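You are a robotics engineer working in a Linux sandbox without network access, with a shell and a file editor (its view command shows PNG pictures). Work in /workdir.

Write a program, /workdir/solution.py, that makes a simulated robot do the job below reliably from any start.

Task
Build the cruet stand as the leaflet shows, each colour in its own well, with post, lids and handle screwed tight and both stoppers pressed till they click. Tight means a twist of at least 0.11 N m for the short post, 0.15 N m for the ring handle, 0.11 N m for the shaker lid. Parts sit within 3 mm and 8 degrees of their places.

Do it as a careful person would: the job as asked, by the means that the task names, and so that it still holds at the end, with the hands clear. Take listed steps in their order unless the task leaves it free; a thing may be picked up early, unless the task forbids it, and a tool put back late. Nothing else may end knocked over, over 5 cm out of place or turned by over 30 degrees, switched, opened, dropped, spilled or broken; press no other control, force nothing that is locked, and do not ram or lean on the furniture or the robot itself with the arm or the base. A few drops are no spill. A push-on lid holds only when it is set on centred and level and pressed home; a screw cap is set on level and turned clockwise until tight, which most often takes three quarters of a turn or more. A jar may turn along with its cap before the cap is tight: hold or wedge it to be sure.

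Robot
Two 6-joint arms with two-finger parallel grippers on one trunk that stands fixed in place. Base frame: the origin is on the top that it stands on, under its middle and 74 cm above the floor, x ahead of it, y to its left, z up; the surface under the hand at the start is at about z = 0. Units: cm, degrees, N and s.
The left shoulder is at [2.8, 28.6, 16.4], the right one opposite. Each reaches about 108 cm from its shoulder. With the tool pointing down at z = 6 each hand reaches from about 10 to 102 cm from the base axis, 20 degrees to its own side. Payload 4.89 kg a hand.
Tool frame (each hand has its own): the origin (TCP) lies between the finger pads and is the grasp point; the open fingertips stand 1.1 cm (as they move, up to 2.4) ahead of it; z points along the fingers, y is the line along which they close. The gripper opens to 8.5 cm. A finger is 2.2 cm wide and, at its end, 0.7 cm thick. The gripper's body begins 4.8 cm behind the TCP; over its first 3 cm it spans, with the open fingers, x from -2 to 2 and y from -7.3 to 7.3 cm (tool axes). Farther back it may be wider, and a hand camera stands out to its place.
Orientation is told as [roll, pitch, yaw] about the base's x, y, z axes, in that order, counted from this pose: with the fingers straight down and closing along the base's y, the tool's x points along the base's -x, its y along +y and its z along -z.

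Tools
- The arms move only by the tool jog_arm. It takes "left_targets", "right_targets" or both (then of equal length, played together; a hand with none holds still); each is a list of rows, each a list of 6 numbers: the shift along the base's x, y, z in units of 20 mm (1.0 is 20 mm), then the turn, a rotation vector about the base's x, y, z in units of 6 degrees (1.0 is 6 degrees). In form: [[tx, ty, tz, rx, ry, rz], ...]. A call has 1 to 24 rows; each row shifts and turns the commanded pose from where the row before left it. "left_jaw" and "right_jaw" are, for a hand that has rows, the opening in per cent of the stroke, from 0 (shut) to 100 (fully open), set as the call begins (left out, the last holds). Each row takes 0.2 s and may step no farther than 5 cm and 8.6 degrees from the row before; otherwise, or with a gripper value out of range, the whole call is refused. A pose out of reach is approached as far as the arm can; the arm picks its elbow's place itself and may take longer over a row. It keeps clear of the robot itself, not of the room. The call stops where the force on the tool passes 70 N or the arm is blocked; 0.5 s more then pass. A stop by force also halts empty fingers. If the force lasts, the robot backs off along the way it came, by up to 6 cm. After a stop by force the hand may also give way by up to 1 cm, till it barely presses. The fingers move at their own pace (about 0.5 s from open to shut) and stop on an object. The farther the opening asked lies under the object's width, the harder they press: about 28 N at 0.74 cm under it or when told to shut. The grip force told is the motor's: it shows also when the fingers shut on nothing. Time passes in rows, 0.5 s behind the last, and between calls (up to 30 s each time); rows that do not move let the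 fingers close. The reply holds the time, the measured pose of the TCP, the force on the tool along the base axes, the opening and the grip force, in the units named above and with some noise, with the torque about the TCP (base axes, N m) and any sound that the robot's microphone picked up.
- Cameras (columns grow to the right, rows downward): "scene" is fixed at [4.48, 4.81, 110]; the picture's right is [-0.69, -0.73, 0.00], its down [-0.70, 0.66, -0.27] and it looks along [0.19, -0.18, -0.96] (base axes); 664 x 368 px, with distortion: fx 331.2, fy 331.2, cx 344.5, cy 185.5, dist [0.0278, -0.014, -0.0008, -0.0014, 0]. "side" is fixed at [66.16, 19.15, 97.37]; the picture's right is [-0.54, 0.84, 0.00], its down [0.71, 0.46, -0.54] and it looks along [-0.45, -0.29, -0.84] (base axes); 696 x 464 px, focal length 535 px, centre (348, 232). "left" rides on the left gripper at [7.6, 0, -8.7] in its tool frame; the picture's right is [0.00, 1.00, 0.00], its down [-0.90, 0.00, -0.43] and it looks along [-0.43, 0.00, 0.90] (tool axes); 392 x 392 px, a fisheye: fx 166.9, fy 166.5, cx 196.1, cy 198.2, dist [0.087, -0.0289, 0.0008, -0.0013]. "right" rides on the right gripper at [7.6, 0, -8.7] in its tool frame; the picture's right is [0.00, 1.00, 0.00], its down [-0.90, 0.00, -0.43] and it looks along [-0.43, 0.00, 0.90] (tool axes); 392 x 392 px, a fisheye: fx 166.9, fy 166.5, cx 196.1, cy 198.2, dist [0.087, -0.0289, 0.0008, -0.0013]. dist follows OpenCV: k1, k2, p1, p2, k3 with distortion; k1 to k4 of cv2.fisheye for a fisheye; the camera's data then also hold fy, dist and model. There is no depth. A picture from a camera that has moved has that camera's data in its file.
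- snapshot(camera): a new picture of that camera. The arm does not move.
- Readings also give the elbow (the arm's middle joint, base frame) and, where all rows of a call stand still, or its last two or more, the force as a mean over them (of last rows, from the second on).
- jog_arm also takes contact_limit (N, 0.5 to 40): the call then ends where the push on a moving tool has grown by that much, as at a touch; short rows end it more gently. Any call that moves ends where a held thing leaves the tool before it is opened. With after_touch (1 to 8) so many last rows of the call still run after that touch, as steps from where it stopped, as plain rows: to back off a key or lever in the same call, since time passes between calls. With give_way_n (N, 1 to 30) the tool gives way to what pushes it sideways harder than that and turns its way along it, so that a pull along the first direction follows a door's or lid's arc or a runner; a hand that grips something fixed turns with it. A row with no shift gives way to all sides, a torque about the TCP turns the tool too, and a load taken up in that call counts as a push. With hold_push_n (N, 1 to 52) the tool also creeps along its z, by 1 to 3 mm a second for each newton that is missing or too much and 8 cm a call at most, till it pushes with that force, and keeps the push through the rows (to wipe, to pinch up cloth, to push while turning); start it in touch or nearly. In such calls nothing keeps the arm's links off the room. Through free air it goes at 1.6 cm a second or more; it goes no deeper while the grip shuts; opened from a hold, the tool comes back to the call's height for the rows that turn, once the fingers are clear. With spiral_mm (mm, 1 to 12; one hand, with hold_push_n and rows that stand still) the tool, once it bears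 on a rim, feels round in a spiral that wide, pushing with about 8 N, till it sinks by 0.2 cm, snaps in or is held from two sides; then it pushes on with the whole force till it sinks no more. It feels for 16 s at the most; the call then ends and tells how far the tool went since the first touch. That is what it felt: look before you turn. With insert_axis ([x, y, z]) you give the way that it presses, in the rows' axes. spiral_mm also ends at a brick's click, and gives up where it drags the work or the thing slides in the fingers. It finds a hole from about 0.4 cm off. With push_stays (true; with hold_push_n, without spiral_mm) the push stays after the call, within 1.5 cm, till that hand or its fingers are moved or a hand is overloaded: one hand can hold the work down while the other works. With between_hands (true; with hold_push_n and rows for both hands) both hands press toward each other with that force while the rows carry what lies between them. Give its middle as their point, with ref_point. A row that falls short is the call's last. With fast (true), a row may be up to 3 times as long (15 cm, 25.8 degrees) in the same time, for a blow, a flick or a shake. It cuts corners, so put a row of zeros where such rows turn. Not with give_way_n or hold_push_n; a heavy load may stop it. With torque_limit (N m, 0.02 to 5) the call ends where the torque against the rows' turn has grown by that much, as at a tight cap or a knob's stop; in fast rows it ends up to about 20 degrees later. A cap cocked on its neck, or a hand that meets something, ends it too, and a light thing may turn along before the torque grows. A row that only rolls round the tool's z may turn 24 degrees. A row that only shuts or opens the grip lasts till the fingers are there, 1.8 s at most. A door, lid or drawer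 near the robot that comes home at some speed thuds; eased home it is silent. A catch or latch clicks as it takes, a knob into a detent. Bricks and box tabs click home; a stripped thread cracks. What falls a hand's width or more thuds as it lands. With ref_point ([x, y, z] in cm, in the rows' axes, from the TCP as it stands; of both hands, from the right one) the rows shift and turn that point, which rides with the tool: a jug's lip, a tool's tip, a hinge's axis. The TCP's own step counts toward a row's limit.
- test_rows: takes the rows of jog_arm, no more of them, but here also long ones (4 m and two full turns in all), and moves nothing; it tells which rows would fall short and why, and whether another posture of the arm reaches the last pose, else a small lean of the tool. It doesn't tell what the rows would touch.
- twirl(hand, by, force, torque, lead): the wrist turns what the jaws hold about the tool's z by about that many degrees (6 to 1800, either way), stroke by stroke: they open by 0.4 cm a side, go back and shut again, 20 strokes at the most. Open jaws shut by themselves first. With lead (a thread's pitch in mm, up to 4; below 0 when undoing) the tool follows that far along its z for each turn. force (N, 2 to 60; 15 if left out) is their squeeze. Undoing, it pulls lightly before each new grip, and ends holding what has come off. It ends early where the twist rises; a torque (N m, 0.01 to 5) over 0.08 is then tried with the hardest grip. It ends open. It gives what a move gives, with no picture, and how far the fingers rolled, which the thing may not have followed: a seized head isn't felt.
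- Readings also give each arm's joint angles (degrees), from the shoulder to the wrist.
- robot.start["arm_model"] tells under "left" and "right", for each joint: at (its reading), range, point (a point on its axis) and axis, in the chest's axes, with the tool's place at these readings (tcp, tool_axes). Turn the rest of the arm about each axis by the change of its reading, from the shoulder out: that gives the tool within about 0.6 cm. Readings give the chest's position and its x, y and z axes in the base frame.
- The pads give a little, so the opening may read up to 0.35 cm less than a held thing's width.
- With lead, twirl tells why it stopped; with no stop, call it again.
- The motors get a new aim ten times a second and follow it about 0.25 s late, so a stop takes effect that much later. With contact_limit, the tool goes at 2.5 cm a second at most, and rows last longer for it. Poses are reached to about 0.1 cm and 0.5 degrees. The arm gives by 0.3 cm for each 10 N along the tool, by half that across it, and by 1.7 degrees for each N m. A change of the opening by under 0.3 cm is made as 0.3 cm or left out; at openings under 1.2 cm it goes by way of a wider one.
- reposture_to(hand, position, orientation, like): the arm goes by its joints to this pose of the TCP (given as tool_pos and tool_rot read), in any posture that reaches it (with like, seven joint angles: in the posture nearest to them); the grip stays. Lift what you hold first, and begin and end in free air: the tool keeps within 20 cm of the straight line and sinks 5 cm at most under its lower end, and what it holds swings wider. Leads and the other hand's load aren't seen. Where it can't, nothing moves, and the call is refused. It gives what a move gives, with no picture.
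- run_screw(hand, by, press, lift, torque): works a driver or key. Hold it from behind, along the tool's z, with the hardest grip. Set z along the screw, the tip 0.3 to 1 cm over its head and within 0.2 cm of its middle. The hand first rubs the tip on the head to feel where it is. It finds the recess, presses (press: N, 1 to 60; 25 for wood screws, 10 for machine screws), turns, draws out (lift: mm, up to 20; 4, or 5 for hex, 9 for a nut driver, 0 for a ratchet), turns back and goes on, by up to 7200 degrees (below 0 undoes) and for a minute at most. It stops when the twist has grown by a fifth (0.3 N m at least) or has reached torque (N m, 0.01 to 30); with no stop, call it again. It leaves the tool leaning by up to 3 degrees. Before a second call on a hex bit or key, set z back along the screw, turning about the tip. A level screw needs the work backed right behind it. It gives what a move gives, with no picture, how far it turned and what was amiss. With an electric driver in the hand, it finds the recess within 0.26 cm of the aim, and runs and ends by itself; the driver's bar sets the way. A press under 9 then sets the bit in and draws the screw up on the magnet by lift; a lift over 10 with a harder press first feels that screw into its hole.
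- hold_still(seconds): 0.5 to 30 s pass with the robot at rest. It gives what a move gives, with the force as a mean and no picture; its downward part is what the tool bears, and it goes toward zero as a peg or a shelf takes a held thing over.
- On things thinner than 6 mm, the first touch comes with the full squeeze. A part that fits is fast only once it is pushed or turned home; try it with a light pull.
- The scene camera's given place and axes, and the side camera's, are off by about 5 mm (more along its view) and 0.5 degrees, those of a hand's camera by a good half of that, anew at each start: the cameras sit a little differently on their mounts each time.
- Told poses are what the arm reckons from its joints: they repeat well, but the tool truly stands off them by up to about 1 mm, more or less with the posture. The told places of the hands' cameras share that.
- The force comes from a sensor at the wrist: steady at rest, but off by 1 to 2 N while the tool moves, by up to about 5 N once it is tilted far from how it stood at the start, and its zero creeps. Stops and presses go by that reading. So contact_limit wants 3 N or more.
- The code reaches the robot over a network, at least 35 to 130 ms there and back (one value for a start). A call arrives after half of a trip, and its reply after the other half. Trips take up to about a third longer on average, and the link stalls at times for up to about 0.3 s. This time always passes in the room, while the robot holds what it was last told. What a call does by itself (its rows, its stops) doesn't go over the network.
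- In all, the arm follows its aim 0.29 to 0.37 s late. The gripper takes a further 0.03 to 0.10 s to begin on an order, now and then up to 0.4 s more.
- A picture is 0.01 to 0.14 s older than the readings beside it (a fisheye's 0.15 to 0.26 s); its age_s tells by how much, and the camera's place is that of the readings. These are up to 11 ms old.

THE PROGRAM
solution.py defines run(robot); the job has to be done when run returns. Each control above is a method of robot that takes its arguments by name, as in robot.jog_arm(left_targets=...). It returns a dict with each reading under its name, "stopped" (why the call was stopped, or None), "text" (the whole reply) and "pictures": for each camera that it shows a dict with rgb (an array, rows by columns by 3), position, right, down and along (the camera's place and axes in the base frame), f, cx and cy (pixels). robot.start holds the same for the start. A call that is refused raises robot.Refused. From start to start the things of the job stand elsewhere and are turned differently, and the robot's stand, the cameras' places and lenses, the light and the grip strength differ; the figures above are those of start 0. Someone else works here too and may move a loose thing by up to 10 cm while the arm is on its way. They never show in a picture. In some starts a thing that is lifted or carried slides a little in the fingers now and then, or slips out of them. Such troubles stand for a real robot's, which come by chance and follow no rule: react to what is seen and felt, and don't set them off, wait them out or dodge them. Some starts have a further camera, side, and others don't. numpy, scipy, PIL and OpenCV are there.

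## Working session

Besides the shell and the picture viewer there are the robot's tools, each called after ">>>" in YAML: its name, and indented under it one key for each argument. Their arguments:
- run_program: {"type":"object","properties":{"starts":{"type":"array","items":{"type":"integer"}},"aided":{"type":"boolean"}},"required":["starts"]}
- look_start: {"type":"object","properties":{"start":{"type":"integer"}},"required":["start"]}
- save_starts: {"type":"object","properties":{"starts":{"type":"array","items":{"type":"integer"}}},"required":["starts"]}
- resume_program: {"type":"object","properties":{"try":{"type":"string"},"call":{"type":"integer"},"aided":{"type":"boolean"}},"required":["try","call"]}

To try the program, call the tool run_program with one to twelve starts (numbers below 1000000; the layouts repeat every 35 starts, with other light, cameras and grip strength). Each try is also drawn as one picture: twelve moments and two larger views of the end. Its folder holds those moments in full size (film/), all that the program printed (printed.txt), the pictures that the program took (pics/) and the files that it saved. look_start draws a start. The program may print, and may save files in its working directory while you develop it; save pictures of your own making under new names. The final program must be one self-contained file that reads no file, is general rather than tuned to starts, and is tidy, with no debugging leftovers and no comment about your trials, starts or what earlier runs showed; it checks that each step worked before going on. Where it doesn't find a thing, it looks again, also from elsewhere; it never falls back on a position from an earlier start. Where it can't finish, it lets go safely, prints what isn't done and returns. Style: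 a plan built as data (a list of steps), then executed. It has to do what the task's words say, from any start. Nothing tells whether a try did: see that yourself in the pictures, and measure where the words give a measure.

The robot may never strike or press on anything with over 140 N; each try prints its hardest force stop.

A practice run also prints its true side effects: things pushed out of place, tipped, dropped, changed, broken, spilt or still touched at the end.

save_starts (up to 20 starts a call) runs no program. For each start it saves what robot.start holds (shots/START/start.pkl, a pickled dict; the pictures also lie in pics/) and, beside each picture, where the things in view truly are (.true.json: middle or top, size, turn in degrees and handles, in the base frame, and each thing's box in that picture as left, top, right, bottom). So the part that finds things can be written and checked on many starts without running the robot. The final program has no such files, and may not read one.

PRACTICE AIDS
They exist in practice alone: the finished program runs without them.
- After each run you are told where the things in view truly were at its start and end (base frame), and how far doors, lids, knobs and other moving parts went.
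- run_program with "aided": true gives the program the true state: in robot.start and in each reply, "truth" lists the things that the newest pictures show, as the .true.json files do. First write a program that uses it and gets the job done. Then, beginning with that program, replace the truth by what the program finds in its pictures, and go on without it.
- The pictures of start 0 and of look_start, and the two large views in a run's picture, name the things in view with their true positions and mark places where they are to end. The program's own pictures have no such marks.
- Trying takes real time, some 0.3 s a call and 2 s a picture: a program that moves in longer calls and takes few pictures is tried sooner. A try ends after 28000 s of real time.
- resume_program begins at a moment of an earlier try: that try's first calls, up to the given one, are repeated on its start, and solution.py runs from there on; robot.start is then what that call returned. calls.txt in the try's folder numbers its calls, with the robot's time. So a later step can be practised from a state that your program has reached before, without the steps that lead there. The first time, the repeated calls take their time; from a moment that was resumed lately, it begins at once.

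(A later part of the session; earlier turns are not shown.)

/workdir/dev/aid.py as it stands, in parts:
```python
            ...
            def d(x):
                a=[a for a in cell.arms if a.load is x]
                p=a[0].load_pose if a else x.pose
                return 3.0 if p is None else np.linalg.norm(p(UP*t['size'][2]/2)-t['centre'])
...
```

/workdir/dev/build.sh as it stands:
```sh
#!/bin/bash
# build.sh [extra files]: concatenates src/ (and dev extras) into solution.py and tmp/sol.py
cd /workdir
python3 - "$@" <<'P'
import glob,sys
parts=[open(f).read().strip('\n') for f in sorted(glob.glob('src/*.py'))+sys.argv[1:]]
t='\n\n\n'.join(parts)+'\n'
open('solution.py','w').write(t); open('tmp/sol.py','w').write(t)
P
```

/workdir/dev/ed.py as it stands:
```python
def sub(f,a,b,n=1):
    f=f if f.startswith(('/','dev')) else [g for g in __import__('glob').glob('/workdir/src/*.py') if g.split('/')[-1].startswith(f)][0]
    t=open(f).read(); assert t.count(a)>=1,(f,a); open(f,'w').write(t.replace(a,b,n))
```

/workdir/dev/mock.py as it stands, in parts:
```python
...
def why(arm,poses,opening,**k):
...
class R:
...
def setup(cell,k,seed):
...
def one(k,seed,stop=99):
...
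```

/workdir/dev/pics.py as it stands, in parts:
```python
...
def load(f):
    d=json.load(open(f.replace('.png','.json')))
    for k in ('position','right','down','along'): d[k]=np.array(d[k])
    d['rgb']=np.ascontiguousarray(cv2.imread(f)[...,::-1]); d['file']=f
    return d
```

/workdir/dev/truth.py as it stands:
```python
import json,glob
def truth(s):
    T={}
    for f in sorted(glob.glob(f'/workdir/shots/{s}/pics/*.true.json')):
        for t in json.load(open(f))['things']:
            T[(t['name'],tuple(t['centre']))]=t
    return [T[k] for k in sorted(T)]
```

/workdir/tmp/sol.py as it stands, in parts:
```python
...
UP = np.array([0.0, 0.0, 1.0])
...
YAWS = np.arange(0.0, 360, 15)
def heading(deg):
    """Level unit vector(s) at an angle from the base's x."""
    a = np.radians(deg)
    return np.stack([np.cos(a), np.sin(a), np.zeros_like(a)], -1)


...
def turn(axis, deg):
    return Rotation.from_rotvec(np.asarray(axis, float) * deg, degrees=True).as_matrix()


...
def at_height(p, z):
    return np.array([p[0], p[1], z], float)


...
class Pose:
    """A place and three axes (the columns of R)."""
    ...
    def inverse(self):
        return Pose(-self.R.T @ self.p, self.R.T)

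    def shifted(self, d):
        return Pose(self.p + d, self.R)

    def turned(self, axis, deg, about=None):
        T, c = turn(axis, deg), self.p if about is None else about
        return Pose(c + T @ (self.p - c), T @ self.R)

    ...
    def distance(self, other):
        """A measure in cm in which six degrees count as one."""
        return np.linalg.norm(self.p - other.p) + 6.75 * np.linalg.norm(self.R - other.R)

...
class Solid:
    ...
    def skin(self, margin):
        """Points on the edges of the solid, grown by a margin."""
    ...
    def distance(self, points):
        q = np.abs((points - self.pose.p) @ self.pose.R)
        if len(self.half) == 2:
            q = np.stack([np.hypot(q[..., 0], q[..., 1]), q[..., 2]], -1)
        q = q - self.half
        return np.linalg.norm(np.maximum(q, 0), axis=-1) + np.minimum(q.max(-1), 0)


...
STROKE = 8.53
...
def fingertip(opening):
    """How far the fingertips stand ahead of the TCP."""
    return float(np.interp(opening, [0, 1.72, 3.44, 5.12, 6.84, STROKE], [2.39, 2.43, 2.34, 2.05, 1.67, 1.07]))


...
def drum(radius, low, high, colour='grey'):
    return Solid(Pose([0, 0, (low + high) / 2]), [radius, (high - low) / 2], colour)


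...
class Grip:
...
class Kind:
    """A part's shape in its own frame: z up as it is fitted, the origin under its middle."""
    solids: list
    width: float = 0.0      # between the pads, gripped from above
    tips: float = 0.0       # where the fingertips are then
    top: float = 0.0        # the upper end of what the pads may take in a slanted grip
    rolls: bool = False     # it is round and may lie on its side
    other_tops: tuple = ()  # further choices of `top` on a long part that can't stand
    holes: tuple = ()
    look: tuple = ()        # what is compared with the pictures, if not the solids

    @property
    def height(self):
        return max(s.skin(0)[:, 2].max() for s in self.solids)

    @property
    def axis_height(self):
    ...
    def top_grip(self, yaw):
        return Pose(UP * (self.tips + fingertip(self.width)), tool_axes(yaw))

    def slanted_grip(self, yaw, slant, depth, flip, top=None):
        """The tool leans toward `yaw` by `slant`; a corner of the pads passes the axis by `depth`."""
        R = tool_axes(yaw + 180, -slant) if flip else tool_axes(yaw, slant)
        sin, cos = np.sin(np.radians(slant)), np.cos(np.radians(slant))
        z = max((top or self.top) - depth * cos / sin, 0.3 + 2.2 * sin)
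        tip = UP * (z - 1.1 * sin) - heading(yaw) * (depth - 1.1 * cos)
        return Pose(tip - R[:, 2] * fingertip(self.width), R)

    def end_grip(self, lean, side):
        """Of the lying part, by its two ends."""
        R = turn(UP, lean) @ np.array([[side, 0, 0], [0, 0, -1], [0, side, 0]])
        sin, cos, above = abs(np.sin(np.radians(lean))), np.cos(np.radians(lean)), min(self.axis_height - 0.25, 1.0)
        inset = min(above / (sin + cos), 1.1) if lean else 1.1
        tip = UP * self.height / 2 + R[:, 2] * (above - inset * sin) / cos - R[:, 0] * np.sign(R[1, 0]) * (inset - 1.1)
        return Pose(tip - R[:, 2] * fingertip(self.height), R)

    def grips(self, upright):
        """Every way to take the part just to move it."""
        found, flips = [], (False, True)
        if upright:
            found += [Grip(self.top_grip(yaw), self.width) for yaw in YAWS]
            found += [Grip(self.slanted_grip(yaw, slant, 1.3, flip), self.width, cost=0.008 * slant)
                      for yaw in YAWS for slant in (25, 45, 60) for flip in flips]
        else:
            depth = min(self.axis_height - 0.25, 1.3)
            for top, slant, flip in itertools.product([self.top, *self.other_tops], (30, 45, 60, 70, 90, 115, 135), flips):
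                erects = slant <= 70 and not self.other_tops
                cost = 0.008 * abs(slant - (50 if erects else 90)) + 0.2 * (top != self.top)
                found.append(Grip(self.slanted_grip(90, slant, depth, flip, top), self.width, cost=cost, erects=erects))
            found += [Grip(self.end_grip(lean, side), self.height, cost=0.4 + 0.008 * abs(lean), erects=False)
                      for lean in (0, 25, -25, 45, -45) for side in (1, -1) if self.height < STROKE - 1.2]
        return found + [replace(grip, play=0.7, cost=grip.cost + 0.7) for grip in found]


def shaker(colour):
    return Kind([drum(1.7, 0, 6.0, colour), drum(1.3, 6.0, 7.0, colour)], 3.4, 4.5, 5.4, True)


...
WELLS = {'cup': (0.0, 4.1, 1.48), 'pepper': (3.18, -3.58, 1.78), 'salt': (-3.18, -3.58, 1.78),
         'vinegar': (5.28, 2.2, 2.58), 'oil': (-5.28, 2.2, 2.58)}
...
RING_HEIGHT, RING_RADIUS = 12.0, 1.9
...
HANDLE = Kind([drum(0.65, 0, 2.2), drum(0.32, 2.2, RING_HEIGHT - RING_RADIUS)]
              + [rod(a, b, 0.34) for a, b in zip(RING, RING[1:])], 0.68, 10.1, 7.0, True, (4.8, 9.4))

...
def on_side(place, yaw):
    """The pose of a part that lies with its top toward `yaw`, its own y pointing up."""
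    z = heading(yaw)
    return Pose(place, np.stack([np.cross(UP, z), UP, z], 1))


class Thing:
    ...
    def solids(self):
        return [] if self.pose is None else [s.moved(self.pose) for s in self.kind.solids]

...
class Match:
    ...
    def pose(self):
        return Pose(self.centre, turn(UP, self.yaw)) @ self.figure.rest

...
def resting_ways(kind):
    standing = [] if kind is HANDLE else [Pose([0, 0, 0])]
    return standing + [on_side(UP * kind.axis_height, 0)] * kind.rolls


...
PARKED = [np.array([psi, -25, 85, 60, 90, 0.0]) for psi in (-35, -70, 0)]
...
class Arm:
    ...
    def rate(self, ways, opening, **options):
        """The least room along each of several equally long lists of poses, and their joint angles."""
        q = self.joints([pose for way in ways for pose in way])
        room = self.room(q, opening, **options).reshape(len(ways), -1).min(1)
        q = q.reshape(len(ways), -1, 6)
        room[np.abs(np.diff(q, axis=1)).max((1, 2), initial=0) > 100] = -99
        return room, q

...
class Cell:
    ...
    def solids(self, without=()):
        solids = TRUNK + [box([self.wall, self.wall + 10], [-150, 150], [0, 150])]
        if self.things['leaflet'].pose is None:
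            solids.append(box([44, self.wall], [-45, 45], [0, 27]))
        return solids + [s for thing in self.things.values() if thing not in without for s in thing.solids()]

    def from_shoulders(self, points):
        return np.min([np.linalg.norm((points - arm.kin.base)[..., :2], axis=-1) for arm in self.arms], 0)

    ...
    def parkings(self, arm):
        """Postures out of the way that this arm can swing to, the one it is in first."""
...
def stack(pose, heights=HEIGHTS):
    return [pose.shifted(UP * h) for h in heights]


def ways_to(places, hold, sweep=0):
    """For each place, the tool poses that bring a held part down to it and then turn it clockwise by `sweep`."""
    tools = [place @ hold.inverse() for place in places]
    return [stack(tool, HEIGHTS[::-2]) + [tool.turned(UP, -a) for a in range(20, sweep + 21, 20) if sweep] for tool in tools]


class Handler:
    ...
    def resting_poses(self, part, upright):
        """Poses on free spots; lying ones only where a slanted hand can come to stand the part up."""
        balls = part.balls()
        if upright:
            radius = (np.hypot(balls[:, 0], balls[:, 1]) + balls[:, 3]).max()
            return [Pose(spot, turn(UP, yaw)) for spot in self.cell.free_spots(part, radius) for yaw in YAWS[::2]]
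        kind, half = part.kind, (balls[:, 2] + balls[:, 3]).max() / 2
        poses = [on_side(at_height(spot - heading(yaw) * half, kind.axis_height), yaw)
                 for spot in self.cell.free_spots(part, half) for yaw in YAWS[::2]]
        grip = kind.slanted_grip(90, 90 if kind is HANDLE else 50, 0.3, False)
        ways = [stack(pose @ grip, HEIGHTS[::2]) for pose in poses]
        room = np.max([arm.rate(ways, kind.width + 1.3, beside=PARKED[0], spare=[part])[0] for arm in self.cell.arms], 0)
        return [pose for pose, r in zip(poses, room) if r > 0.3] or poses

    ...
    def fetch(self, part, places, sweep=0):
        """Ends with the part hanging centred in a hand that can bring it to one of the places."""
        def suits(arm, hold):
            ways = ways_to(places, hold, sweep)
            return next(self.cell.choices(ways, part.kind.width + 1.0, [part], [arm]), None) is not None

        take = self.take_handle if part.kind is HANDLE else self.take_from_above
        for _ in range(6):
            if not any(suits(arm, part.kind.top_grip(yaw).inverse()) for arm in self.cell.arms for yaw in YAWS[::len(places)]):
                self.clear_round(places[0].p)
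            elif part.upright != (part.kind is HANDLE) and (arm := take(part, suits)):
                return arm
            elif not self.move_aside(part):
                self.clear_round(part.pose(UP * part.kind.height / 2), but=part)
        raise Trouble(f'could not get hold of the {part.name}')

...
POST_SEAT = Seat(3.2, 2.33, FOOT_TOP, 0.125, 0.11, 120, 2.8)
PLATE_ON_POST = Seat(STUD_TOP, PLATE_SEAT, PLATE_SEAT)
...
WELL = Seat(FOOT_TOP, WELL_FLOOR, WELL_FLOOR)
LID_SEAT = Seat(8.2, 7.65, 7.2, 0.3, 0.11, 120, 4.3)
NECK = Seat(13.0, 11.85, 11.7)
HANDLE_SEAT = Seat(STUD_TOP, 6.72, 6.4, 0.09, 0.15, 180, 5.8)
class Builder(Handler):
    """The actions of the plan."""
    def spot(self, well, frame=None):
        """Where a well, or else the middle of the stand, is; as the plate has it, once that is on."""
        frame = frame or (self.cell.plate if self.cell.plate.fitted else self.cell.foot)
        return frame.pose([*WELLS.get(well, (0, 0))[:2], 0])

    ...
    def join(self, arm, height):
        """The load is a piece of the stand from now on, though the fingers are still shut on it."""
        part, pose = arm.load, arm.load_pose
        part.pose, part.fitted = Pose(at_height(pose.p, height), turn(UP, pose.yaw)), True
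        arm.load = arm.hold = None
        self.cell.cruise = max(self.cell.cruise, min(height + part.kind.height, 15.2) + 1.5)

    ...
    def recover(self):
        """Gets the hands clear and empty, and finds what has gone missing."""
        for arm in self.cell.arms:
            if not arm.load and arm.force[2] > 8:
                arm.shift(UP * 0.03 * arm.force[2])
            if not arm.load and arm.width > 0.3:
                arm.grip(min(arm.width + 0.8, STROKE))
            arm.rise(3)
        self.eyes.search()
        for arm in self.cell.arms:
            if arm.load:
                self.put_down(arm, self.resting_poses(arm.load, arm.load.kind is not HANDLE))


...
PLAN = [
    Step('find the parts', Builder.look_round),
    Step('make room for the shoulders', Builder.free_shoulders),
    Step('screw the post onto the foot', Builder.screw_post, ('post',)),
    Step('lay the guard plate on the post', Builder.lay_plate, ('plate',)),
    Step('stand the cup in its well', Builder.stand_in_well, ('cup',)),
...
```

View /workdir/runs/040_start0/film.png

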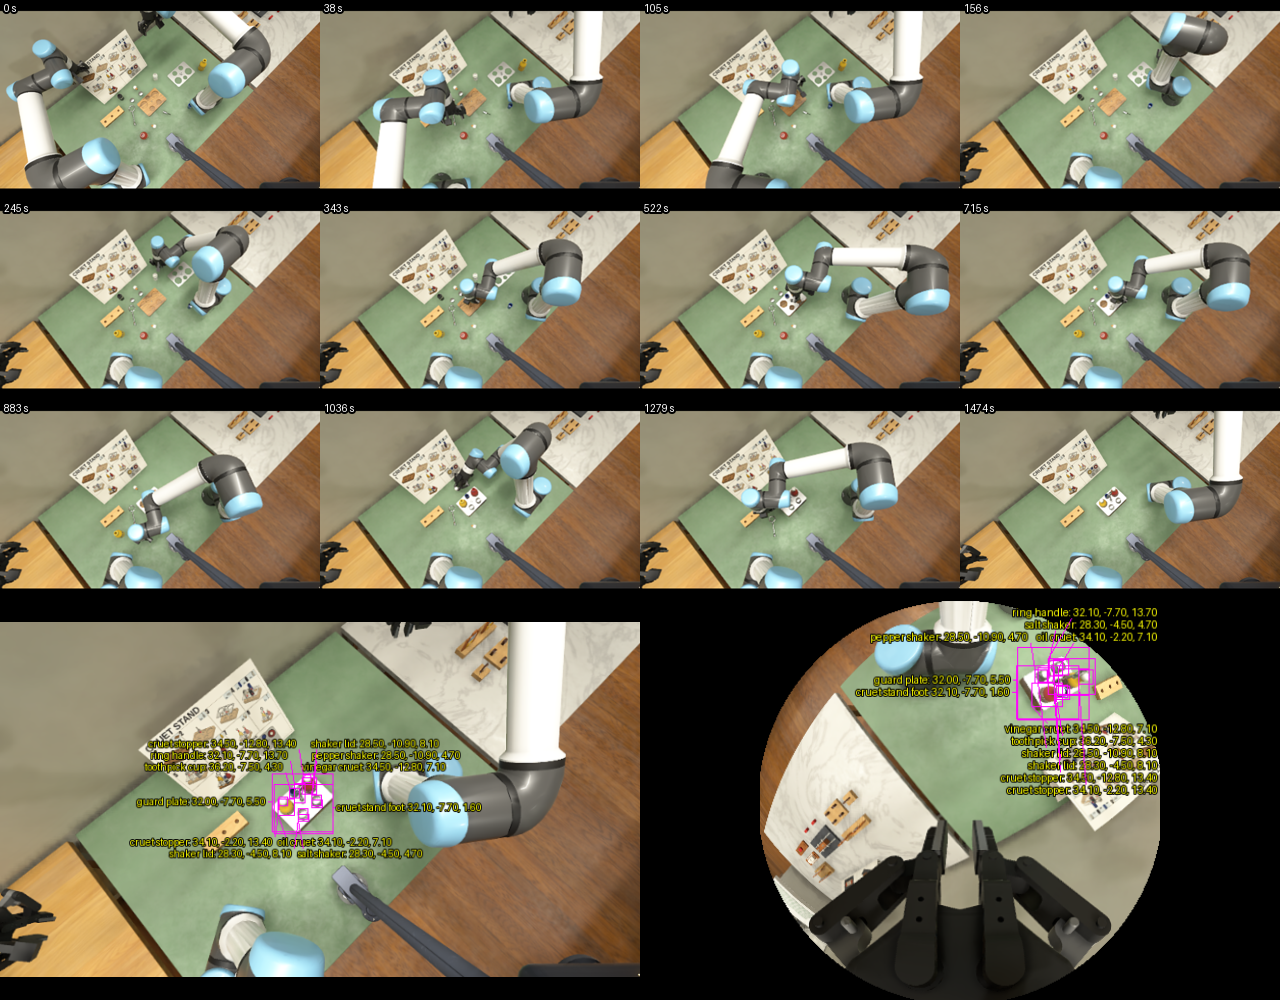

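```bash
cd /workdir && cat tmp/mock0.txt; sed -n '/STEP 12/,/STEP 13/p' runs/040_start0/trace.txt | cut -c1-200 | head -50
```

```text
0 0 ok 31s oil>rU(30,22) cup>rU(18,-16) lid 1>rU(18,-16) stopper 1>rL(47,-19) stopper 1>rU(18,-16) stopper 2>rL(46,-4) stopper 2>rU(46,-2) 
4 0 ok 28s vinegar>lU(28,22) oil>rU(18,-16) post>rLe(32,-35) post>lU(26,10) stopper 1>lL(38,12) stopper 1>lU(28,16) 
6 0 FAIL 11 28s lid 2>rU(28,-16) oil>rU(36,-14) ['there is no room for the hand']
10 0 ok 20s vinegar>lU(32,-2) oil>rU(32,-2) stopper 1>lL(23,-3) stopper 1>lU(32,-8) stopper 2>lL(31,-1) stopper 2>lU(30,0) 
11 0 FAIL 13 40s post>rL(48,-41) post>rU(20,-16) pepper>lU(22,20) lid 2>rU(32,-22) stopper 1>lL(41,-9) stopper 1>rU(42,0) stopper 2>rLe(41,-9) stopper 2>rU(42,0) ['there is no room for the hand']
13 0 FAIL 7 16s  ['there is no room for the hand']
14 0 ok 39s oil>rU(22,8) post>rL(55,26) post>lU(38,2) stopper 1>rL(47,-31) stopper 1>rU(46,-16) handle>rL(22,8) 
22 0 ok 23s post>lL(52,51) post>lU(32,30) pepper>lU(18,16) salt>lU(18,16) oil>rU(42,-10) handle>lL(25,-16) 
20 0 ok 63s oil>rU(28,0) cup>lU(28,-12) salt>lU(20,-12) lid 1>lU(26,-20) stopper 2>rL(41,-3) stopper 2>rU(42,-2) ['no way to carry the cup']
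24 0 FAIL 12 23s  ['there is no room for the hand']
25 0 FAIL 12 30s  ['there is no room for the hand']
30 0 ok 29s vinegar>lU(42,-16) pepper>lU(22,-10) stopper 1>lL(23,-11) stopper 1>lU(32,12) stopper 2>lL(21,-9) stopper 2>lU(32,12) 
29 0 ok 34s vinegar>rU(46,-18) plate>rU(62,-32) stopper 1>lL(25,-7) stopper 1>lU(50,8) stopper 2>lL(23,-5) stopper 2>lU(24,-6) handle>lL(26,-18) 
33 0 ok 31s vinegar>lU(22,-4) salt>rU(28,-16) lid 1>lU(34,0) stopper 1>lL(33,1) stopper 1>lU(42,0) stopper 2>lL(33,1) stopper 2>lU(42,0) 
ok 30 of 35
# STEP 12 press a stopper into the oil cruet
922 1100 follow<travel<look_from r [20.93, 0.42, 20.33] [0.0, 24.8, -45.0] w0.0 F[-1.0, 1.0, -0.5] T[-0.12, -0.16, 0.03] 
923 1101 rest<shoot<look_from r [20.94, 0.41, 20.33] [0.1, 24.8, -45.0] w0.0 F[-1.0, 0.8, -0.7] T[-0.09, -0.15, 0.02] 
924 snap right g
# check True stopper 2 err[ 0.02  0.14 -0.05] tilt90 dyaw-89
926 1105 follow<travel<reach r [18.67, 2.73, 18.96] [-0.2, 24.8, 33.6] w3.8 F[0.3, 1.3, -0.2] T[-0.18, 0.03, 0.06] 
927 1106 rest<shoot<check r [18.67, 2.73, 18.96] [-0.2, 24.8, 33.6] w3.8 F[0.2, 1.3, -0.1] T[-0.18, 0.02, 0.06] 
928 snap right g
# check True stopper 2 err[ 0.09  0.14 -0.05] tilt90 dyaw-89
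929 1112 descend<reach<take r [18.68, 2.76, 6.15] [-0.2, 24.8, 33.6] w3.8 F[1.0, 1.5, 0.3] T[-0.18, 0.07, 0.01] 
930 1113 rest<shoot<check r [18.68, 2.76, 6.16] [-0.2, 24.8, 33.6] w3.8 F[0.9, 1.6, 0.3] T[-0.2, 0.05, 0.03] 
931 snap right g
#   match handle q0.00 s0.00 [-0.33 -0.18]
#   match handle q0.00 s0.00 [-0.44 -0.16]
# check True stopper 2 err[ 0.02  0.07 -0.05] tilt90 dyaw-89
932 1114 descend<reach<take r [18.69, 2.58, 5.85] [0.4, 25.0, 33.8] w3.8 F[0.1, 2.1, 0.3] T[-0.28, -0.03, 0.07] 
933 1117 descend<reach<take r [18.68, 2.73, 2.53] [-0.1, 24.9, 33.6] w3.8 F[1.3, 2.2, 1.7] T[-0.23, 0.06, 0.06] ['TOUCH']
934 1118 grip<recover l [35.02, 45.94, 50.27] [0.2, 0.0, 35.1] w8.53 F[-0.1, -0.3, -0.1] T[0.04, -0.02, -0.01] 
935 1118 rise<recover l [35.02, 45.94, 50.27] [0.2, 0.0, 35.1] w8.53 F[0.0, -0.4, -0.3] T[0.04, 0.01, -0.01] 
936 1120 grip<recover r [18.66, 2.72, 2.53] [-0.2, 24.9, 33.6] w4.6 F[0.7, 1.8, 0.4] T[-0.22, 0.04, 0.06] 
937 1122 rise<recover r [18.67, 2.72, 21.82] [-0.1, 24.7, 33.6] w4.6 F[0.5, 1.0, -0.3] T[-0.16, 0.04, 0.01] 
939 1127 follow<travel<reach r [18.31, 2.49, 18.83] [-0.1, 0.0, 34.0] w3.8 F[-0.3, 0.3, -0.8] T[-0.07, -0.07, 0.01] 
940 1128 rest<shoot<check r [18.31, 2.49, 18.83] [-0.1, 0.0, 34.0] w3.8 F[-0.5, 0.0, -0.8] T[-0.02, -0.11, 0.03] 
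941 snap right g
# check True stopper 2 err[ 0.09  0.14 -0.05] tilt90 dyaw-89
942 1135 descend<reach<take r [18.32, 2.48, 6.03] [-0.1, 0.0, 34.0] w3.8 F[-0.7, 0.0, -0.5] T[0.0, -0.14, 0.03] 
943 1136 rest<shoot<check r [18.32, 2.46, 6.04] [-0.1, 0.0, 34.0] w3.8 F[-0.6, 0.0, -0.5] T[0.0, -0.11, 0.03] 
944 snap right g
# check True stopper 2 err[ 0.02  0.07 -0.05] tilt90 dyaw-89
945 1137 descend<reach<take r [18.4, 2.4, 5.73] [-0.1, 0.0, 33.5] w3.8 F[-0.9, 0.1, -0.7] T[-0.03, -0.15, 0.01] 
946 1139 descend<reach<take r [18.26, 2.45, 2.65] [-0.1, 0.0, 33.5] w3.8 F[0.1, 0.4, -0.2] T[-0.06, 0.0, 0.03] 
947 1140 grip<close_on<take r [18.29, 2.42, 2.65] [-0.1, 0.0, 33.5] w2.48 F[0.0, 0.6, -0.4] T[-0.08, -0.02, 0.03] 
948 1142 rise<carry<put_down r [18.3, 2.39, 19.27] [-0.1, 0.0, 33.5] w2.48 F[0.2, 0.4, -1.0] T[-0.07, 0.01, 0.02] 
951 1145 follow<travel<carry r [45.68, -20.3, 19.27] [-0.1, -0.1, 30.2] w2.48 F[-0.4, 0.7, -0.5] T[-0.09, -0.07, 0.02] 
953 1146 rest<shoot<check r [45.68, -20.28, 19.27] [-0.1, -0.1, 30.2] w2.48 F[-0.4, 0.7, -0.8] T[-0.11, -0.07, 0.02] 
955 snap right g
# inhand stopper 2 err[-0.03  0.05 -0.02] tilt90 dyaw1
956 1153 descend<put_down<move_aside r [45.64, -20.29, 4.65] [-0.1, -0.1, 30.2] w2.48 F[-0.5, 0.6, -0.6] T[-0.1, -0.09, 0.0] 
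958 1156 touch<put_down<move_aside r [45.69, -20.27, 2.65] [-0.1, -0.1, 30.2] w2.48 F[-0.7, 0.4, 0.3] T[-0.05, -0.12, 0.03] ['TOUCH']
960 1158 grip<put_down<move_aside r [45.69, -20.27, 2.64] [-0.1, -0.1, 30.2] w3.84 F[-0.5, 0.4, -0.3] T[-0.06, -0.1, 0.03] 
961 1159 put_down<move_aside<fetch r [45.71, -20.28, 5.14] [-0.1, -0.1, 30.2] w3.84 F[-0.5, 0.5, -0.4] T[-0.08, -0.1, 0.0] 
962 1160 rise<put_down<move_aside r [45.66, -20.22, 18.81] [-0.1, -0.1, 30.2] w3.84 F[-0.3, 0.1, -0.9] T[-0.03, -0.08, -0.01] 
963 1161 rest<shoot<check r [45.66, -20.22, 18.76] [-0.1, -0.1, 30.2] w3.84 F[-0.3, 0.2, -0.8] T[-0.04, -0.08, 0.01] 
964 snap right g
#   match stopper 2 q0.90 s1.00 [ 0.53 -0.53]
# check True stopper 2 err[0.03 0.17 0.05] tilt90 dyaw0
966 1165 follow<travel<look_from r [49.36, -18.91, 20.37] [0.0, 25.1, 30.1] w3.84 F[0.7, 1.8, 0.0] T[-0.26, 0.05, 0.05] 
967 1166 rest<shoot<look_from r [49.36, -18.91, 20.37] [0.0, 25.1, 30.1] w3.84 F[0.7, 1.8, 0.1] T[-0.25, 0.04, 0.05] 
968 snap right g
# check True stopper 2 err[-0.05  0.1   0.05] tilt90 dyaw0
```

```bash
cd /workdir && sed -n '/STEP 13/,/STEP 14/p' runs/040_start0/trace.txt | cut -c1-210 | grep -v 'snap ' | sed -n 1,16p; echo; sed -n '/STEP 7/,/STEP 9/p' runs/040_start0/trace.txt | grep -E 'screw_lid|press' | grep -v 'screw<' | cut -c1-170 | awk '{print $1,$3,$7,$(NF-7),$(NF-4),$(NF-1),$NF}' | grep -vE 'gauge|probe' | tail -48 | cut -c1-100 | paste - - | column -t | cut -c1-200
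```

```text
# STEP 13 screw the ring handle onto the post
1042 1263 follow<travel<reach r [33.21, 8.59, 18.95] [0.3, 0.1, 150.4] w2.0 F[-0.7, 0.4, -0.4] T[-0.06, -0.13, 0.02] 
1043 1264 rest<shoot<check r [33.22, 8.59, 18.95] [0.3, 0.1, 150.3] w2.0 F[-0.9, 0.4, -0.6] T[-0.07, -0.15, 0.01] 
# check True handle err[-0.26 -0.05 -0.1 ] tilt92 dyaw0
1045 1271 descend<reach<take r [33.03, 8.41, 4.71] [0.3, 0.1, 150.3] w2.0 F[-0.3, 0.3, 0.1] T[-0.06, -0.06, 0.02] 
1046 1272 rest<shoot<check r [33.03, 8.41, 4.73] [0.3, 0.1, 150.3] w2.0 F[-0.1, 0.4, -0.1] T[-0.07, -0.04, 0.03] 
# check True handle err[-0.15 -0.05 -0.1 ] tilt92 dyaw0
1048 1273 descend<reach<take r [33.04, 8.41, 4.53] [-0.2, 0.2, 150.3] w2.0 F[-0.1, -0.1, -0.4] T[0.01, -0.05, 0.04] 
1049 1275 descend<reach<take r [33.15, 8.48, 2.63] [0.2, -0.4, 150.8] w2.0 F[-0.7, -0.2, -0.1] T[0.01, -0.15, 0.03] 
1050 1276 grip<close_on<take r [33.15, 8.48, 2.64] [0.2, -0.4, 150.8] w0.8 F[-0.7, -0.1, -0.3] T[-0.07, -0.13, 0.01] 
1051 1278 rise<hand_over<take_handle r [33.1, 8.45, 19.43] [0.1, -0.4, 150.8] w0.0 F[-0.9, 0.5, -0.8] T[-0.08, -0.16, 0.0] ['heard: thud', 'stopped in row 6 (right hand): the held thing left the tool; the comma
1053 1279 grip<recover l [35.02, 45.94, 50.27] [0.2, 0.0, 35.1] w8.53 F[-0.3, -0.5, -0.4] T[0.07, -0.03, -0.02] 
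1054 1280 rise<recover l [35.02, 45.94, 50.27] [0.2, 0.0, 35.1] w8.53 F[-0.2, -0.5, -0.6] T[0.07, -0.02, -0.02] 
1055 1280 rise<recover r [33.08, 8.44, 21.97] [0.1, -0.4, 150.8] w0.0 F[-0.4, -0.4, -1.4] T[0.06, -0.08, 0.02] 
1057 1286 follow<travel<park r [37.14, -44.63, 49.28] [0.0, 0.0, -24.5] w0.0 F[-0.7, -0.1, -1.0] T[0.01, -0.14, 0.0] 
1058 1288 follow<travel<park r [35.02, -45.9, 50.31] [0.2, -0.2, -34.7] w0.0 F[-0.8, 0.4, -0.4] T[-0.08, -0.13, 0.03] 
bash: column: command not found
awk: cmd. line:1: (FILENAME=- FNR=24) fatal: attempt to access field -3
```

```bash
cd /workdir && sed -n '/STEP 13/,/STEP 14/p' runs/040_start0/trace.txt | cut -c1-190 | grep -E 'close_on|hand_over|check True|probe' | sed -n 5,32p; grep -E 'roll<screw_lid|press top' runs/040_start0/trace.txt | sed -E 's/^([0-9]+) [0-9]+ roll<screw_lid.*w([0-9.]+) F\[.*, ([-0-9.]+)\] T\[.*, ([-0-9.]+)\].*/w\2 F\3 T\4/' | tr '\n' ';'
```

```text
# check True handle err[-0.07 -0.04 -0.1 ] tilt92 dyaw-1
# check True handle err[-0.08 -0.04 -0.1 ] tilt92 dyaw0
# check True handle err[-0.19  0.07 -0.1 ] tilt92 dyaw0
1084 1317 grip<close_on<take l [27.95, 12.89, 2.84] [-0.3, 19.7, -30.9] w0.8 F[-1.1, -1.1, -0.7] T[0.14, -0.05, -0.06] 
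1085 1319 rise<hand_over<take_handle l [27.89, 12.93, 19.61] [-0.4, 19.8, -30.9] w0.8 F[-0.4, -0.9, -1.9] T[0.18, 0.04, -0.07] 
1088 1325 follow<travel<hand_over l [31.7, 0.64, 25.22] [0.6, -70.0, -15.6] w0.8 F[2.5, 0.4, -0.8] T[-0.11, 0.1, -0.12] 
1090 1326 settle<hand_over<take_handle l [31.71, 0.65, 25.23] [0.6, -70.0, -15.6] w0.8 F[2.6, 0.2, -0.8] T[-0.1, 0.12, -0.11] 
1093 1330 follow<travel<hand_over r [33.99, -0.01, 38.01] [0.1, 0.1, 75.0] w2.6 F[0.0, 0.2, -0.3] T[-0.05, -0.04, 0.03] 
1094 1334 descend<hand_over<take_handle r [34.03, 0.02, 30.98] [0.1, 0.1, 75.0] w2.6 F[-0.3, -0.7, -0.1] T[0.06, -0.06, 0.04] 
1095 1335 grip<hand_over<take_handle r [34.02, 0.0, 30.99] [0.1, 0.3, 75.0] w0.68 F[-1.2, -1.2, 0.1] T[-0.05, -0.06, 0.02] 
1096 1336 grip<hand_over<take_handle l [31.73, 0.67, 25.21] [0.7, -70.0, -15.6] w2.6 F[2.4, 0.0, -0.1] T[-0.1, 0.06, -0.07] 
1097 1337 hand_over<take_handle<fetch l [26.25, 2.11, 27.18] [0.7, -70.0, -15.7] w2.6 F[2.5, 0.2, -0.4] T[-0.11, 0.04, -0.11] 
1113 1359 settle<probe<gauge r [32.33, -7.25, 20.96] [-0.1, 0.3, 137.1] w0.68 F[-0.8, 0.2, 0.1] T[-0.05, -0.16, 0.03] 
1115 1360 settle<probe<gauge r [32.33, -7.26, 20.96] [0.0, 0.3, 137.1] w0.68 F[-0.7, 0.2, -0.1] T[-0.05, -0.13, 0.04] 
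1117 1362 touch<probe<gauge r [32.34, -7.25, 19.89] [-0.1, 0.3, 137.1] w0.68 F[-0.4, 0.1, 0.2] T[-0.01, -0.12, 0.05] ['TOUCH']
1121 1365 settle<probe<feel_in r [31.98, -7.66, 20.15] [0.0, 0.3, 137.1] w0.68 F[0.0, 0.3, -0.1] T[-0.06, -0.02, 0.01] 
1123 1366 settle<probe<feel_in r [31.98, -7.66, 20.15] [0.0, 0.3, 137.1] w0.68 F[0.0, 0.5, 0.0] T[-0.08, 0.0, 0.01] 
1125 1367 touch<probe<feel_in r [31.96, -7.68, 19.88] [-0.1, 0.3, 137.1] w0.68 F[-0.6, -0.2, -0.3] T[0.01, -0.12, 0.01] ['TOUCH']
1129 1369 settle<probe<feel_in r [32.08, -7.67, 20.24] [0.0, 0.3, 137.1] w0.68 F[-0.3, 0.5, -0.6] T[-0.07, -0.06, 0.01] 
1131 1370 settle<probe<feel_in r [32.07, -7.67, 20.24] [0.0, 0.3, 137.1] w0.68 F[-0.4, 0.5, -0.7] T[-0.08, -0.07, 0.02] 
1133 1372 touch<probe<feel_in r [32.04, -7.67, 19.18] [0.0, 0.4, 137.1] w0.68 F[-1.0, 0.1, 0.0] T[-0.02, -0.04, 0.02] ['TOUCH']
w3.25 F2.6 T0.06;w3.28 F4.9 T0.04;w3.28 F5.4 T0.02;w3.25 F5.9 T0.04;w3.28 F5.3 T0.09;# press top 8.90;w0.0 F47.1 T0.11;w0.0 F46.5 T0.19;w0.0 F46.3 T0.2;w0.0 F46.1 T0.2;w0.0 F46.1 T0.22;w0.0 F47.0 T0.24;w3.25 F5.4 T0.04;w3.28 F4.8 T0.02;w3.28 F5.3 T0.04;w3.25 F5.7 T0.05;w3.28 F4.8 T0.07;# press top 8.89;w0.0 F48.7 T0.17;w0.0 F47.7 T0.19;w0.0 F47.8 T0.2;w0.0 F47.4 T0.24;w0.0 F48.1 T0.22;w0.0 F48.3 T0.26;# press top 15.10;# press top 15.09;
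```

```bash
cd /workdir && python3 - <<'E'
import sys; sys.path.insert(0,'dev')
from ed import sub
sub('30','''        z = max((top or self.top) - depth * cos / sin, 0.3 + 2.2 * sin)
        tip = UP * (z - 1.1 * sin) - heading(yaw) * (depth - 1.1 * cos)''','''        z = max((top or self.top) - depth * max(cos, 0) / sin, 0.3 + 2.2 * sin)
        tip = UP * (z - 1.1 * sin) - heading(yaw) * (depth - 1.1 * abs(cos))''')
sub('30','drum(0.32, 2.2, RING_HEIGHT - RING_RADIUS)','drum(0.38, 2.2, RING_HEIGHT - RING_RADIUS)')
E
cat tmp/d3.py; python3 tmp/d3.py "[(6,'stopper 1'),(11,'handle'),(13,'lid 1'),(24,'stopper 2'),(25,'stopper 2')]" 2>&1 | cut -c1-260
```

```text
import sys; sys.path.insert(0,'dev')
from mock import *
def f(a):
    k,name=a; B=Builder(R(k)); setup(B.cell,k,0); part=B.things[name]
    s=f'{k} {name} {part.pose.p[:2]} {part.pose.R[:2,2]}'
    for arm in B.cell.arms:
        G=[g for g in part.kind.grips(part.upright) if not part.upright or g.cost==0]; best=[]
        for g in G: best.append(arm.rate([stack(part.pose@g.pose)],g.opening,beside=PARKED[0],spare=[part])[0][0])
        g=G[int(np.argmax(best))]; s+=f' | {arm.side} w{g.opening:.1f} n{sum(np.array(best)>0)} '+why(arm,stack(part.pose@g.pose),g.opening,beside=PARKED[0],spare=[part])
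    print(s,flush=True)
for a in eval(sys.argv[1]): f(a)
6 stopper 1 [30.9 46.7] [-0.9  0.4] | left w3.2 n0 fingers -0.4 block | right w4.6 n0 slack -4
11 handle [44.4 28.5] [ 0.2 -1. ] | left w1.4 n0 fingers -0.3 block | right w1.4 n0 fingers -0.3 block
13 lid 1 [ 49.2 -37.1] [0. 0.] | left w4.6 n0 slack -99 | right w4.6 n23 palm 2.3 lid 1
24 stopper 2 [53.1 24.2] [0.8 0.6] | left w4.6 n0 fingers -0.1 block | right w4.6 n0 fingers -0.1 block
25 stopper 2 [51.9 24.1] [-0.9 -0.4] | left w4.0 n0 fingers -0.1 block | right w4.0 n0 fingers -0.1 block
```

```bash
cd /workdir && cat > tmp/d4.py <<'E'
import sys; sys.path.insert(0,'dev')
from mock import *
from PIL import Image,ImageDraw
cases=eval(sys.argv[1]); S=14; W=24*S
im=Image.new('RGB',(W*len(cases),W),'white'); 
for j,(k,name) in enumerate(cases):
    B=Builder(R(k)); setup(B.cell,k,0); part=B.things[name]; c=part.pose(UP*part.kind.height/2)
    t=Image.new('RGB',(W,W),'white'); d=ImageDraw.Draw(t)
    for th in B.things.values():
        for s in th.solids():
            P=((s.skin(0)-c)[:,:2]*[S,-S]+W/2).astype(np.float32); h=cv2.convexHull(P)[:,0]
            d.polygon([tuple(x) for x in h],outline='red' if th is part else 'black')
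        if th.pose is not None: d.text(tuple((th.pose.p-c)[:2]*[S,-S]+W/2),th.name,fill='blue')
    pts=np.concatenate([s.skin(0) for s in part.solids()])
    d.text((3,3),f'{k} gap {min(s.distance(pts).min() for s in B.things["block"].solids()):.1f}',fill='black'); d.rectangle([0,0,W-1,W-1],outline='grey')
    im.paste(t,(j*W,0))
im.save('tmp/d4.png')
E
python3 tmp/d4.py "[(6,'stopper 1'),(11,'handle'),(24,'stopper 2'),(25,'stopper 2')]"; cat tmp/d1.py
```

```text
import sys; sys.path.insert(0,'dev')
from mock import *
from collections import Counter
def f(a):
    k,step=a; B=one(k,0,step); out=[]
    st=PLAN[step]; part=B.things[st.parts[0]]
    out.append(f'{k} {step} foot {B.cell.foot.pose.p} {B.cell.foot.pose.yaw:.0f} {part.name} {part.pose.p} {part.pose.R[:,2]} leaflet {B.things["leaflet"].pose.p}')
    seat={2:POST_SEAT,11:NECK,12:NECK,13:HANDLE_SEAT}[step]
    place=Pose(at_height(B.spot(st.parts[-1]),seat.home))
    for arm in B.cell.arms:
        W=ways_to([place.turned(UP,y) for y in YAWS],part.kind.top_grip(0).inverse(),seat.stroke)
        r,_=arm.rate(W,part.kind.width+1,beside=PARKED[0],spare=[part]); out.append(f'  place {arm.side} {r.max():.1f} '+why(arm,W[r.argmax()],part.kind.width+1,beside=PARKED[0],spare=[part]))
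        G=B.slanted_grips(part); W=[stack(part.pose@g) for _,g in G]; r,_=arm.rate(W,part.kind.width+1.3,beside=PARKED[0],spare=[part])
        i=r.argmax(); out[-1]+=f' | grip {G[i][0]} '+why(arm,W[i],part.kind.width+1.3,beside=PARKED[0],spare=[part])
    print('\n'.join(out),flush=True)
import multiprocessing as mp
with mp.Pool(2) as p: p.map(f,eval(sys.argv[1]),1)
```

View /workdir/tmp/d4.png

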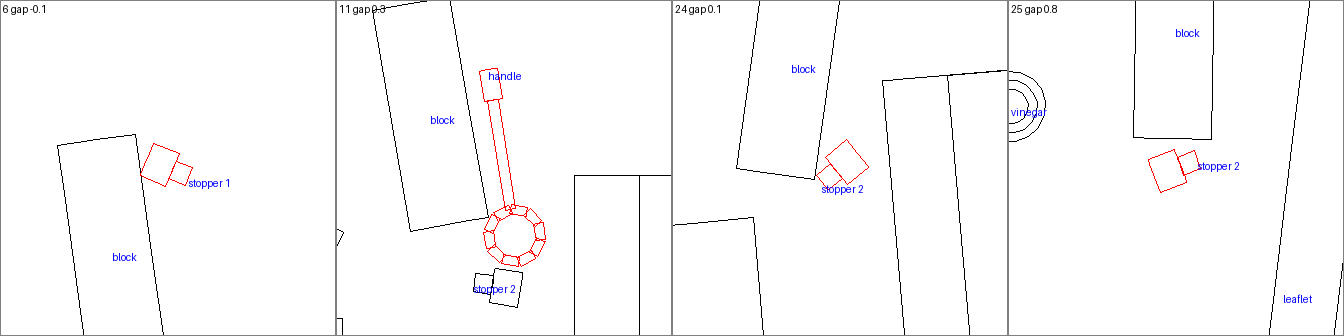

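```bash
cd /workdir && python3 - <<'E'
import sys; sys.path.insert(0,'dev')
from ed import sub
sub('30','''    other_tops: tuple = ()  # further choices of `top` on a long part that can't stand
''','''    stands: bool = True     # it can stand upright on the table
    shifts: tuple = (-1.0, 1.0)     # how far along the lying part the fingers may move to find room
    more_grips: tuple = ()
''')
sub('30','''    def slanted_grip(self, yaw, slant, depth, flip, top=None):''','''    def slanted_grip(self, yaw, slant, depth, flip):''')
sub('30','''max((top or self.top) - depth''','''max(self.top - depth''')
sub('30','''            for top, slant, flip in itertools.product([self.top, *self.other_tops], (30, 45, 60, 70, 90, 115, 135), flips):
                erects = slant <= 70 and not self.other_tops
                cost = 0.008 * abs(slant - (50 if erects else 90)) + 0.2 * (top != self.top)
                found.append(Grip(self.slanted_grip(90, slant, depth, flip, top), self.width, cost=cost, erects=erects))
            found += [Grip(self.end_grip(lean, side), self.height, cost=0.4 + 0.008 * abs(lean), erects=False)
                      for lean in (0, 25, -25, 45, -45) for side in (1, -1) if self.height < STROKE - 1.2]
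''','''            for shift, slant, flip in itertools.product([0, *self.shifts], (30, 45, 60, 70, 90, 115, 135), flips):
                erects = self.stands and slant <= 70 and not shift
                cost = 0.008 * abs(slant - (50 if erects else 90)) + 0.4 * bool(shift)
                pose = self.slanted_grip(90, slant, depth, flip).shifted(UP * shift)
                found.append(Grip(pose, self.width, cost=cost, erects=erects))
            for shift, lean, side in itertools.product((0, -0.5, 0.5), (0, 25, -25, 45, -45), (1, -1)):
                if self.height < STROKE - 1.2 and not (shift and lean):
                    cost = 0.4 + 0.008 * abs(lean) + 0.4 * bool(shift)
                    found.append(Grip(self.end_grip(lean, side).shifted([shift, 0, 0]), self.height, cost=cost, erects=False))
            found += self.more_grips
''')
sub('30','''def shaker(colour):''','''def ring_pinch(angle):
    """Of the lying handle, with one finger inside the ring and one outside."""
    ring = Pose(UP * RING_HEIGHT, turn([0, 1, 0], angle))
    tool = Pose([0, fingertip(1.15) - 0.3, RING_RADIUS - 0.23], [[1, 0, 0], [0, 0, -1], [0, 1, 0]])
    return [Grip(ring @ tool.turned([0, 1, 0], flip), 1.15, cost=1.0, erects=False) for flip in (0, 180)]


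def shaker(colour):''')
sub('30','''0.68, 10.1, 7.0, True, (4.8, 9.4))''','''0.68, 10.1, 7.0, True, False, (-2.2, 2.4),
              tuple(grip for angle in range(-90, 91, 45) for grip in ring_pinch(angle)))''')
sub('40','''    standing = [] if kind is HANDLE else [Pose([0, 0, 0])]
    return standing + [on_side(UP * kind.axis_height, 0)] * kind.rolls''','''    return [Pose([0, 0, 0])] * kind.stands + [on_side(UP * kind.axis_height, 0)] * kind.rolls''')
sub('85','arm.load.kind is not HANDLE','arm.load.kind.stands')
sub('80','part.upright != (part.kind is HANDLE) and','part.upright == part.kind.stands and')
sub('80','90 if kind is HANDLE else 50','50 if kind.stands else 90')
E
python3 tmp/d3.py "[(6,'stopper 1'),(11,'handle'),(24,'stopper 2'),(25,'stopper 2')]" 2>&1 | cut -c1-260
cat > tmp/d1.py <<'E'
import sys; sys.path.insert(0,'dev')
from mock import *
def f(a):
    k,step,seed=(*a,0)[:3]; B=one(k,seed,step); out=[]
    st=PLAN[step]; part=B.things[st.parts[0]]
    out.append(f'{k} {step} foot {B.cell.foot.pose.p} {B.cell.foot.pose.yaw:.0f} {part.name} {part.pose.p} {part.pose.R[:,2]} leaflet {B.things["leaflet"].pose.p}')
    seat={2:POST_SEAT,3:PLATE_ON_POST,7:LID_SEAT,8:LID_SEAT,11:NECK,12:NECK,13:HANDLE_SEAT}.get(step,WELL)
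    place=Pose(at_height(B.spot(st.parts[-1]),seat.home))
    for arm in B.cell.arms:
        W=ways_to([place.turned(UP,y) for y in YAWS],part.kind.top_grip(0).inverse(),seat.stroke)
        r,_=arm.rate(W,part.kind.width+1,beside=PARKED[0],spare=[part]); out.append(f'  place {arm.side} {r.max():.1f} '+why(arm,W[r.argmax()],part.kind.width+1,beside=PARKED[0],spare=[part]))
        G=part.kind.grips(part.upright); best=[arm.rate([stack(part.pose@g.pose)],g.opening,beside=PARKED[0],spare=[part])[0][0] for g in G]
        g=G[int(np.argmax(best))]; out[-1]+=f' | n{sum(np.array(best)>0)} '+why(arm,stack(part.pose@g.pose),g.opening,beside=PARKED[0],spare=[part])
    print('\n'.join(out),flush=True)
import multiprocessing as mp
with mp.Pool(2) as p: p.map(f,eval(sys.argv[1]),1)
E
python3 tmp/d1.py "[(13,7)]"
```

```text
6 stopper 1 [30.9 46.7] [-0.9  0.4] | left w3.2 n8 fingers 0.5 block | right w4.6 n0 slack -4
11 handle [44.4 28.5] [ 0.2 -1. ] | left w2.5 n12 fingers 1.0 leaflet | right w2.5 n12 palm 1.0 oil
24 stopper 2 [53.1 24.2] [0.8 0.6] | left w4.6 n5 fingers 0.2 block | right w4.6 n5 fingers 0.2 block
25 stopper 2 [51.9 24.1] [-0.9 -0.4] | left w4.0 n4 fingers 0.4 block | right w4.0 n4 fingers 0.4 block
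13 7 foot [26.2 32.   0. ] 147 lid 1 [ 49.2 -37.1   0.1] [0. 0. 1.] leaflet [58.9  1.1  0. ]
  place left -1.9 self1 -1.9 | n72 palm 2.4 lid 1
  place right -2.6 other -2.6 | n234 palm 2.4 lid 1
```

```bash
cd /workdir && cat > tmp/d5.py <<'E'
import sys; sys.path.insert(0,'dev')
from mock import *
B=one(13,0,7); part=B.things['lid 1']
print([ (a.side,a.kin.base,a.kin.side,B.cell.parkings(a)) for a in B.cell.arms])
for well in('pepper','salt'):
  place=Pose(at_height(B.spot(well),LID_SEAT.home)); print(well,place.p,B.cell.from_shoulders(place.p))
  for arm in B.cell.arms:
    for sweep in (0,120):
      W=ways_to([place.turned(UP,y) for y in YAWS],part.kind.top_grip(0).inverse(),sweep); s=''
      for psi in (-35,-70,0,-110,40,80):
        P=np.r_[psi,PARKED[0][1:]]
        r,_=arm.rate(W,4.3,beside=P,spare=[part]); s+=f' | {psi}: '+why(arm,W[r.argmax()],4.3,beside=P,spare=[part])
        if arm.side=='left': break
      print(' ',arm.side,sweep,s)
print(B.cell.arms[0].kin.low,B.cell.arms[0].kin.high)
import collections
L=[]
for k in range(35):
    B=Builder(R(k)); setup(B.cell,k,0); L.append((round(float(min(B.cell.from_shoulders(B.spot(w)) for w in WELLS)),1),k))
print(sorted(L)[:10])
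E
python3 tmp/d5.py
```

```text
[('left', array([ 6. , 42. , 16.4]), np.float64(13.397024), [array([-35., -25.,  85.,  60.,  90.,   0.]), array([-70., -25.,  85.,  60.,  90.,   0.]), array([  0., -25.,  85.,  60.,  90.,   0.])]), ('right', array([  6. , -42. ,  16.4]), np.float64(13.404237), [array([-35., -25.,  85.,  60.,  90.,   0.]), array([-70., -25.,  85.,  60.,  90.,   0.]), array([  0., -25.,  85.,  60.,  90.,   0.])])]
pepper [25.5 36.7  7.2] 20.184471867256494
  left 0  | -35: fingers 0.7 pepper
  left 120  | -35: self1 -1.9
  right 0  | -35: other 0.3 | -70: other -7.4 | 0: other -3.0 | -110: other -11.0 | 40: other 0.5 | 80: fingers 0.7 pepper
  right 120  | -35: other -2.6 | -70: other -8.1 | 0: slack -2 | -110: slack -2 | 40: other 0.5 | 80: fingers 0.7 pepper
salt [30.8 33.3  7.2] 26.310675367793266
  left 0  | -35: fingers 0.7 salt
  left 120  | -35: fingers 0.7 salt
  right 0  | -35: fingers 0.7 salt | -70: slack -3 | 0: slack -3 | -110: slack -3 | 40: other -0.1 | 80: fingers 0.7 salt
  right 120  | -35: fingers 0.7 salt | -70: slack -3 | 0: slack -3 | -110: slack -3 | 40: other -0.1 | 80: fingers 0.7 salt
[-170.  -95.    2.  -66. -170. -175.] [170. 112. 164. 273. 170. 175.]
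[(17.1, 13), (28.0, 25), (32.1, 33), (32.6, 6), (33.6, 9), (34.3, 21), (35.9, 14), (36.0, 2), (37.9, 19), (38.0, 22)]
```

```bash
cd /workdir && python3 - <<'E'
import sys; sys.path.insert(0,'dev')
from ed import sub
sub('50','for psi in (-35, -70, 0)]','for psi in (-35, -70, 0, 70)]')
E
for k in 13 6 11 24 25; do echo $k; done | xargs -P2 -I{} sh -c 'python3 dev/mock.py {} {} -v | head -1'
```

```text
13 0 ok 26s  
6 0 ok 29s lid 2>rU(28,-16) oil>rU(36,-14) stopper 1>lL(30,-8) stopper 1>lU(22,-14) stopper 2>lL(37,9) stopper 2>lU(30,26) handle>lL(25,-16) 
24 0 ok 14s stopper 2>lLe(33,-5) stopper 2>lU(40,0) 
11 0 ok 23s post>rL(48,-41) post>rU(20,-16) lid 2>rU(32,-22) stopper 1>rL(38,-16) stopper 1>rU(28,-16) stopper 2>rLe(41,-9) stopper 2>rU(42,0) handle>rLe(40,-16) 
25 0 ok 15s stopper 2>lLe(29,-5) stopper 2>lU(24,0) Exception ignored on flushing sys.stdout:
BrokenPipeError: [Errno 32] Broken pipe
Exception ignored on flushing sys.stdout:
BrokenPipeError: [Errno 32] Broken pipe
Exception ignored on flushing sys.stdout:
BrokenPipeError: [Errno 32] Broken pipe
Exception ignored on flushing sys.stdout:
BrokenPipeError: [Errno 32] Broken pipe
Exception ignored on flushing sys.stdout:
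BrokenPipeError: [Errno 32] Broken pipe
```

```bash
cd /workdir && dev/build.sh dev/harness.py
```

```text
(no output)
```

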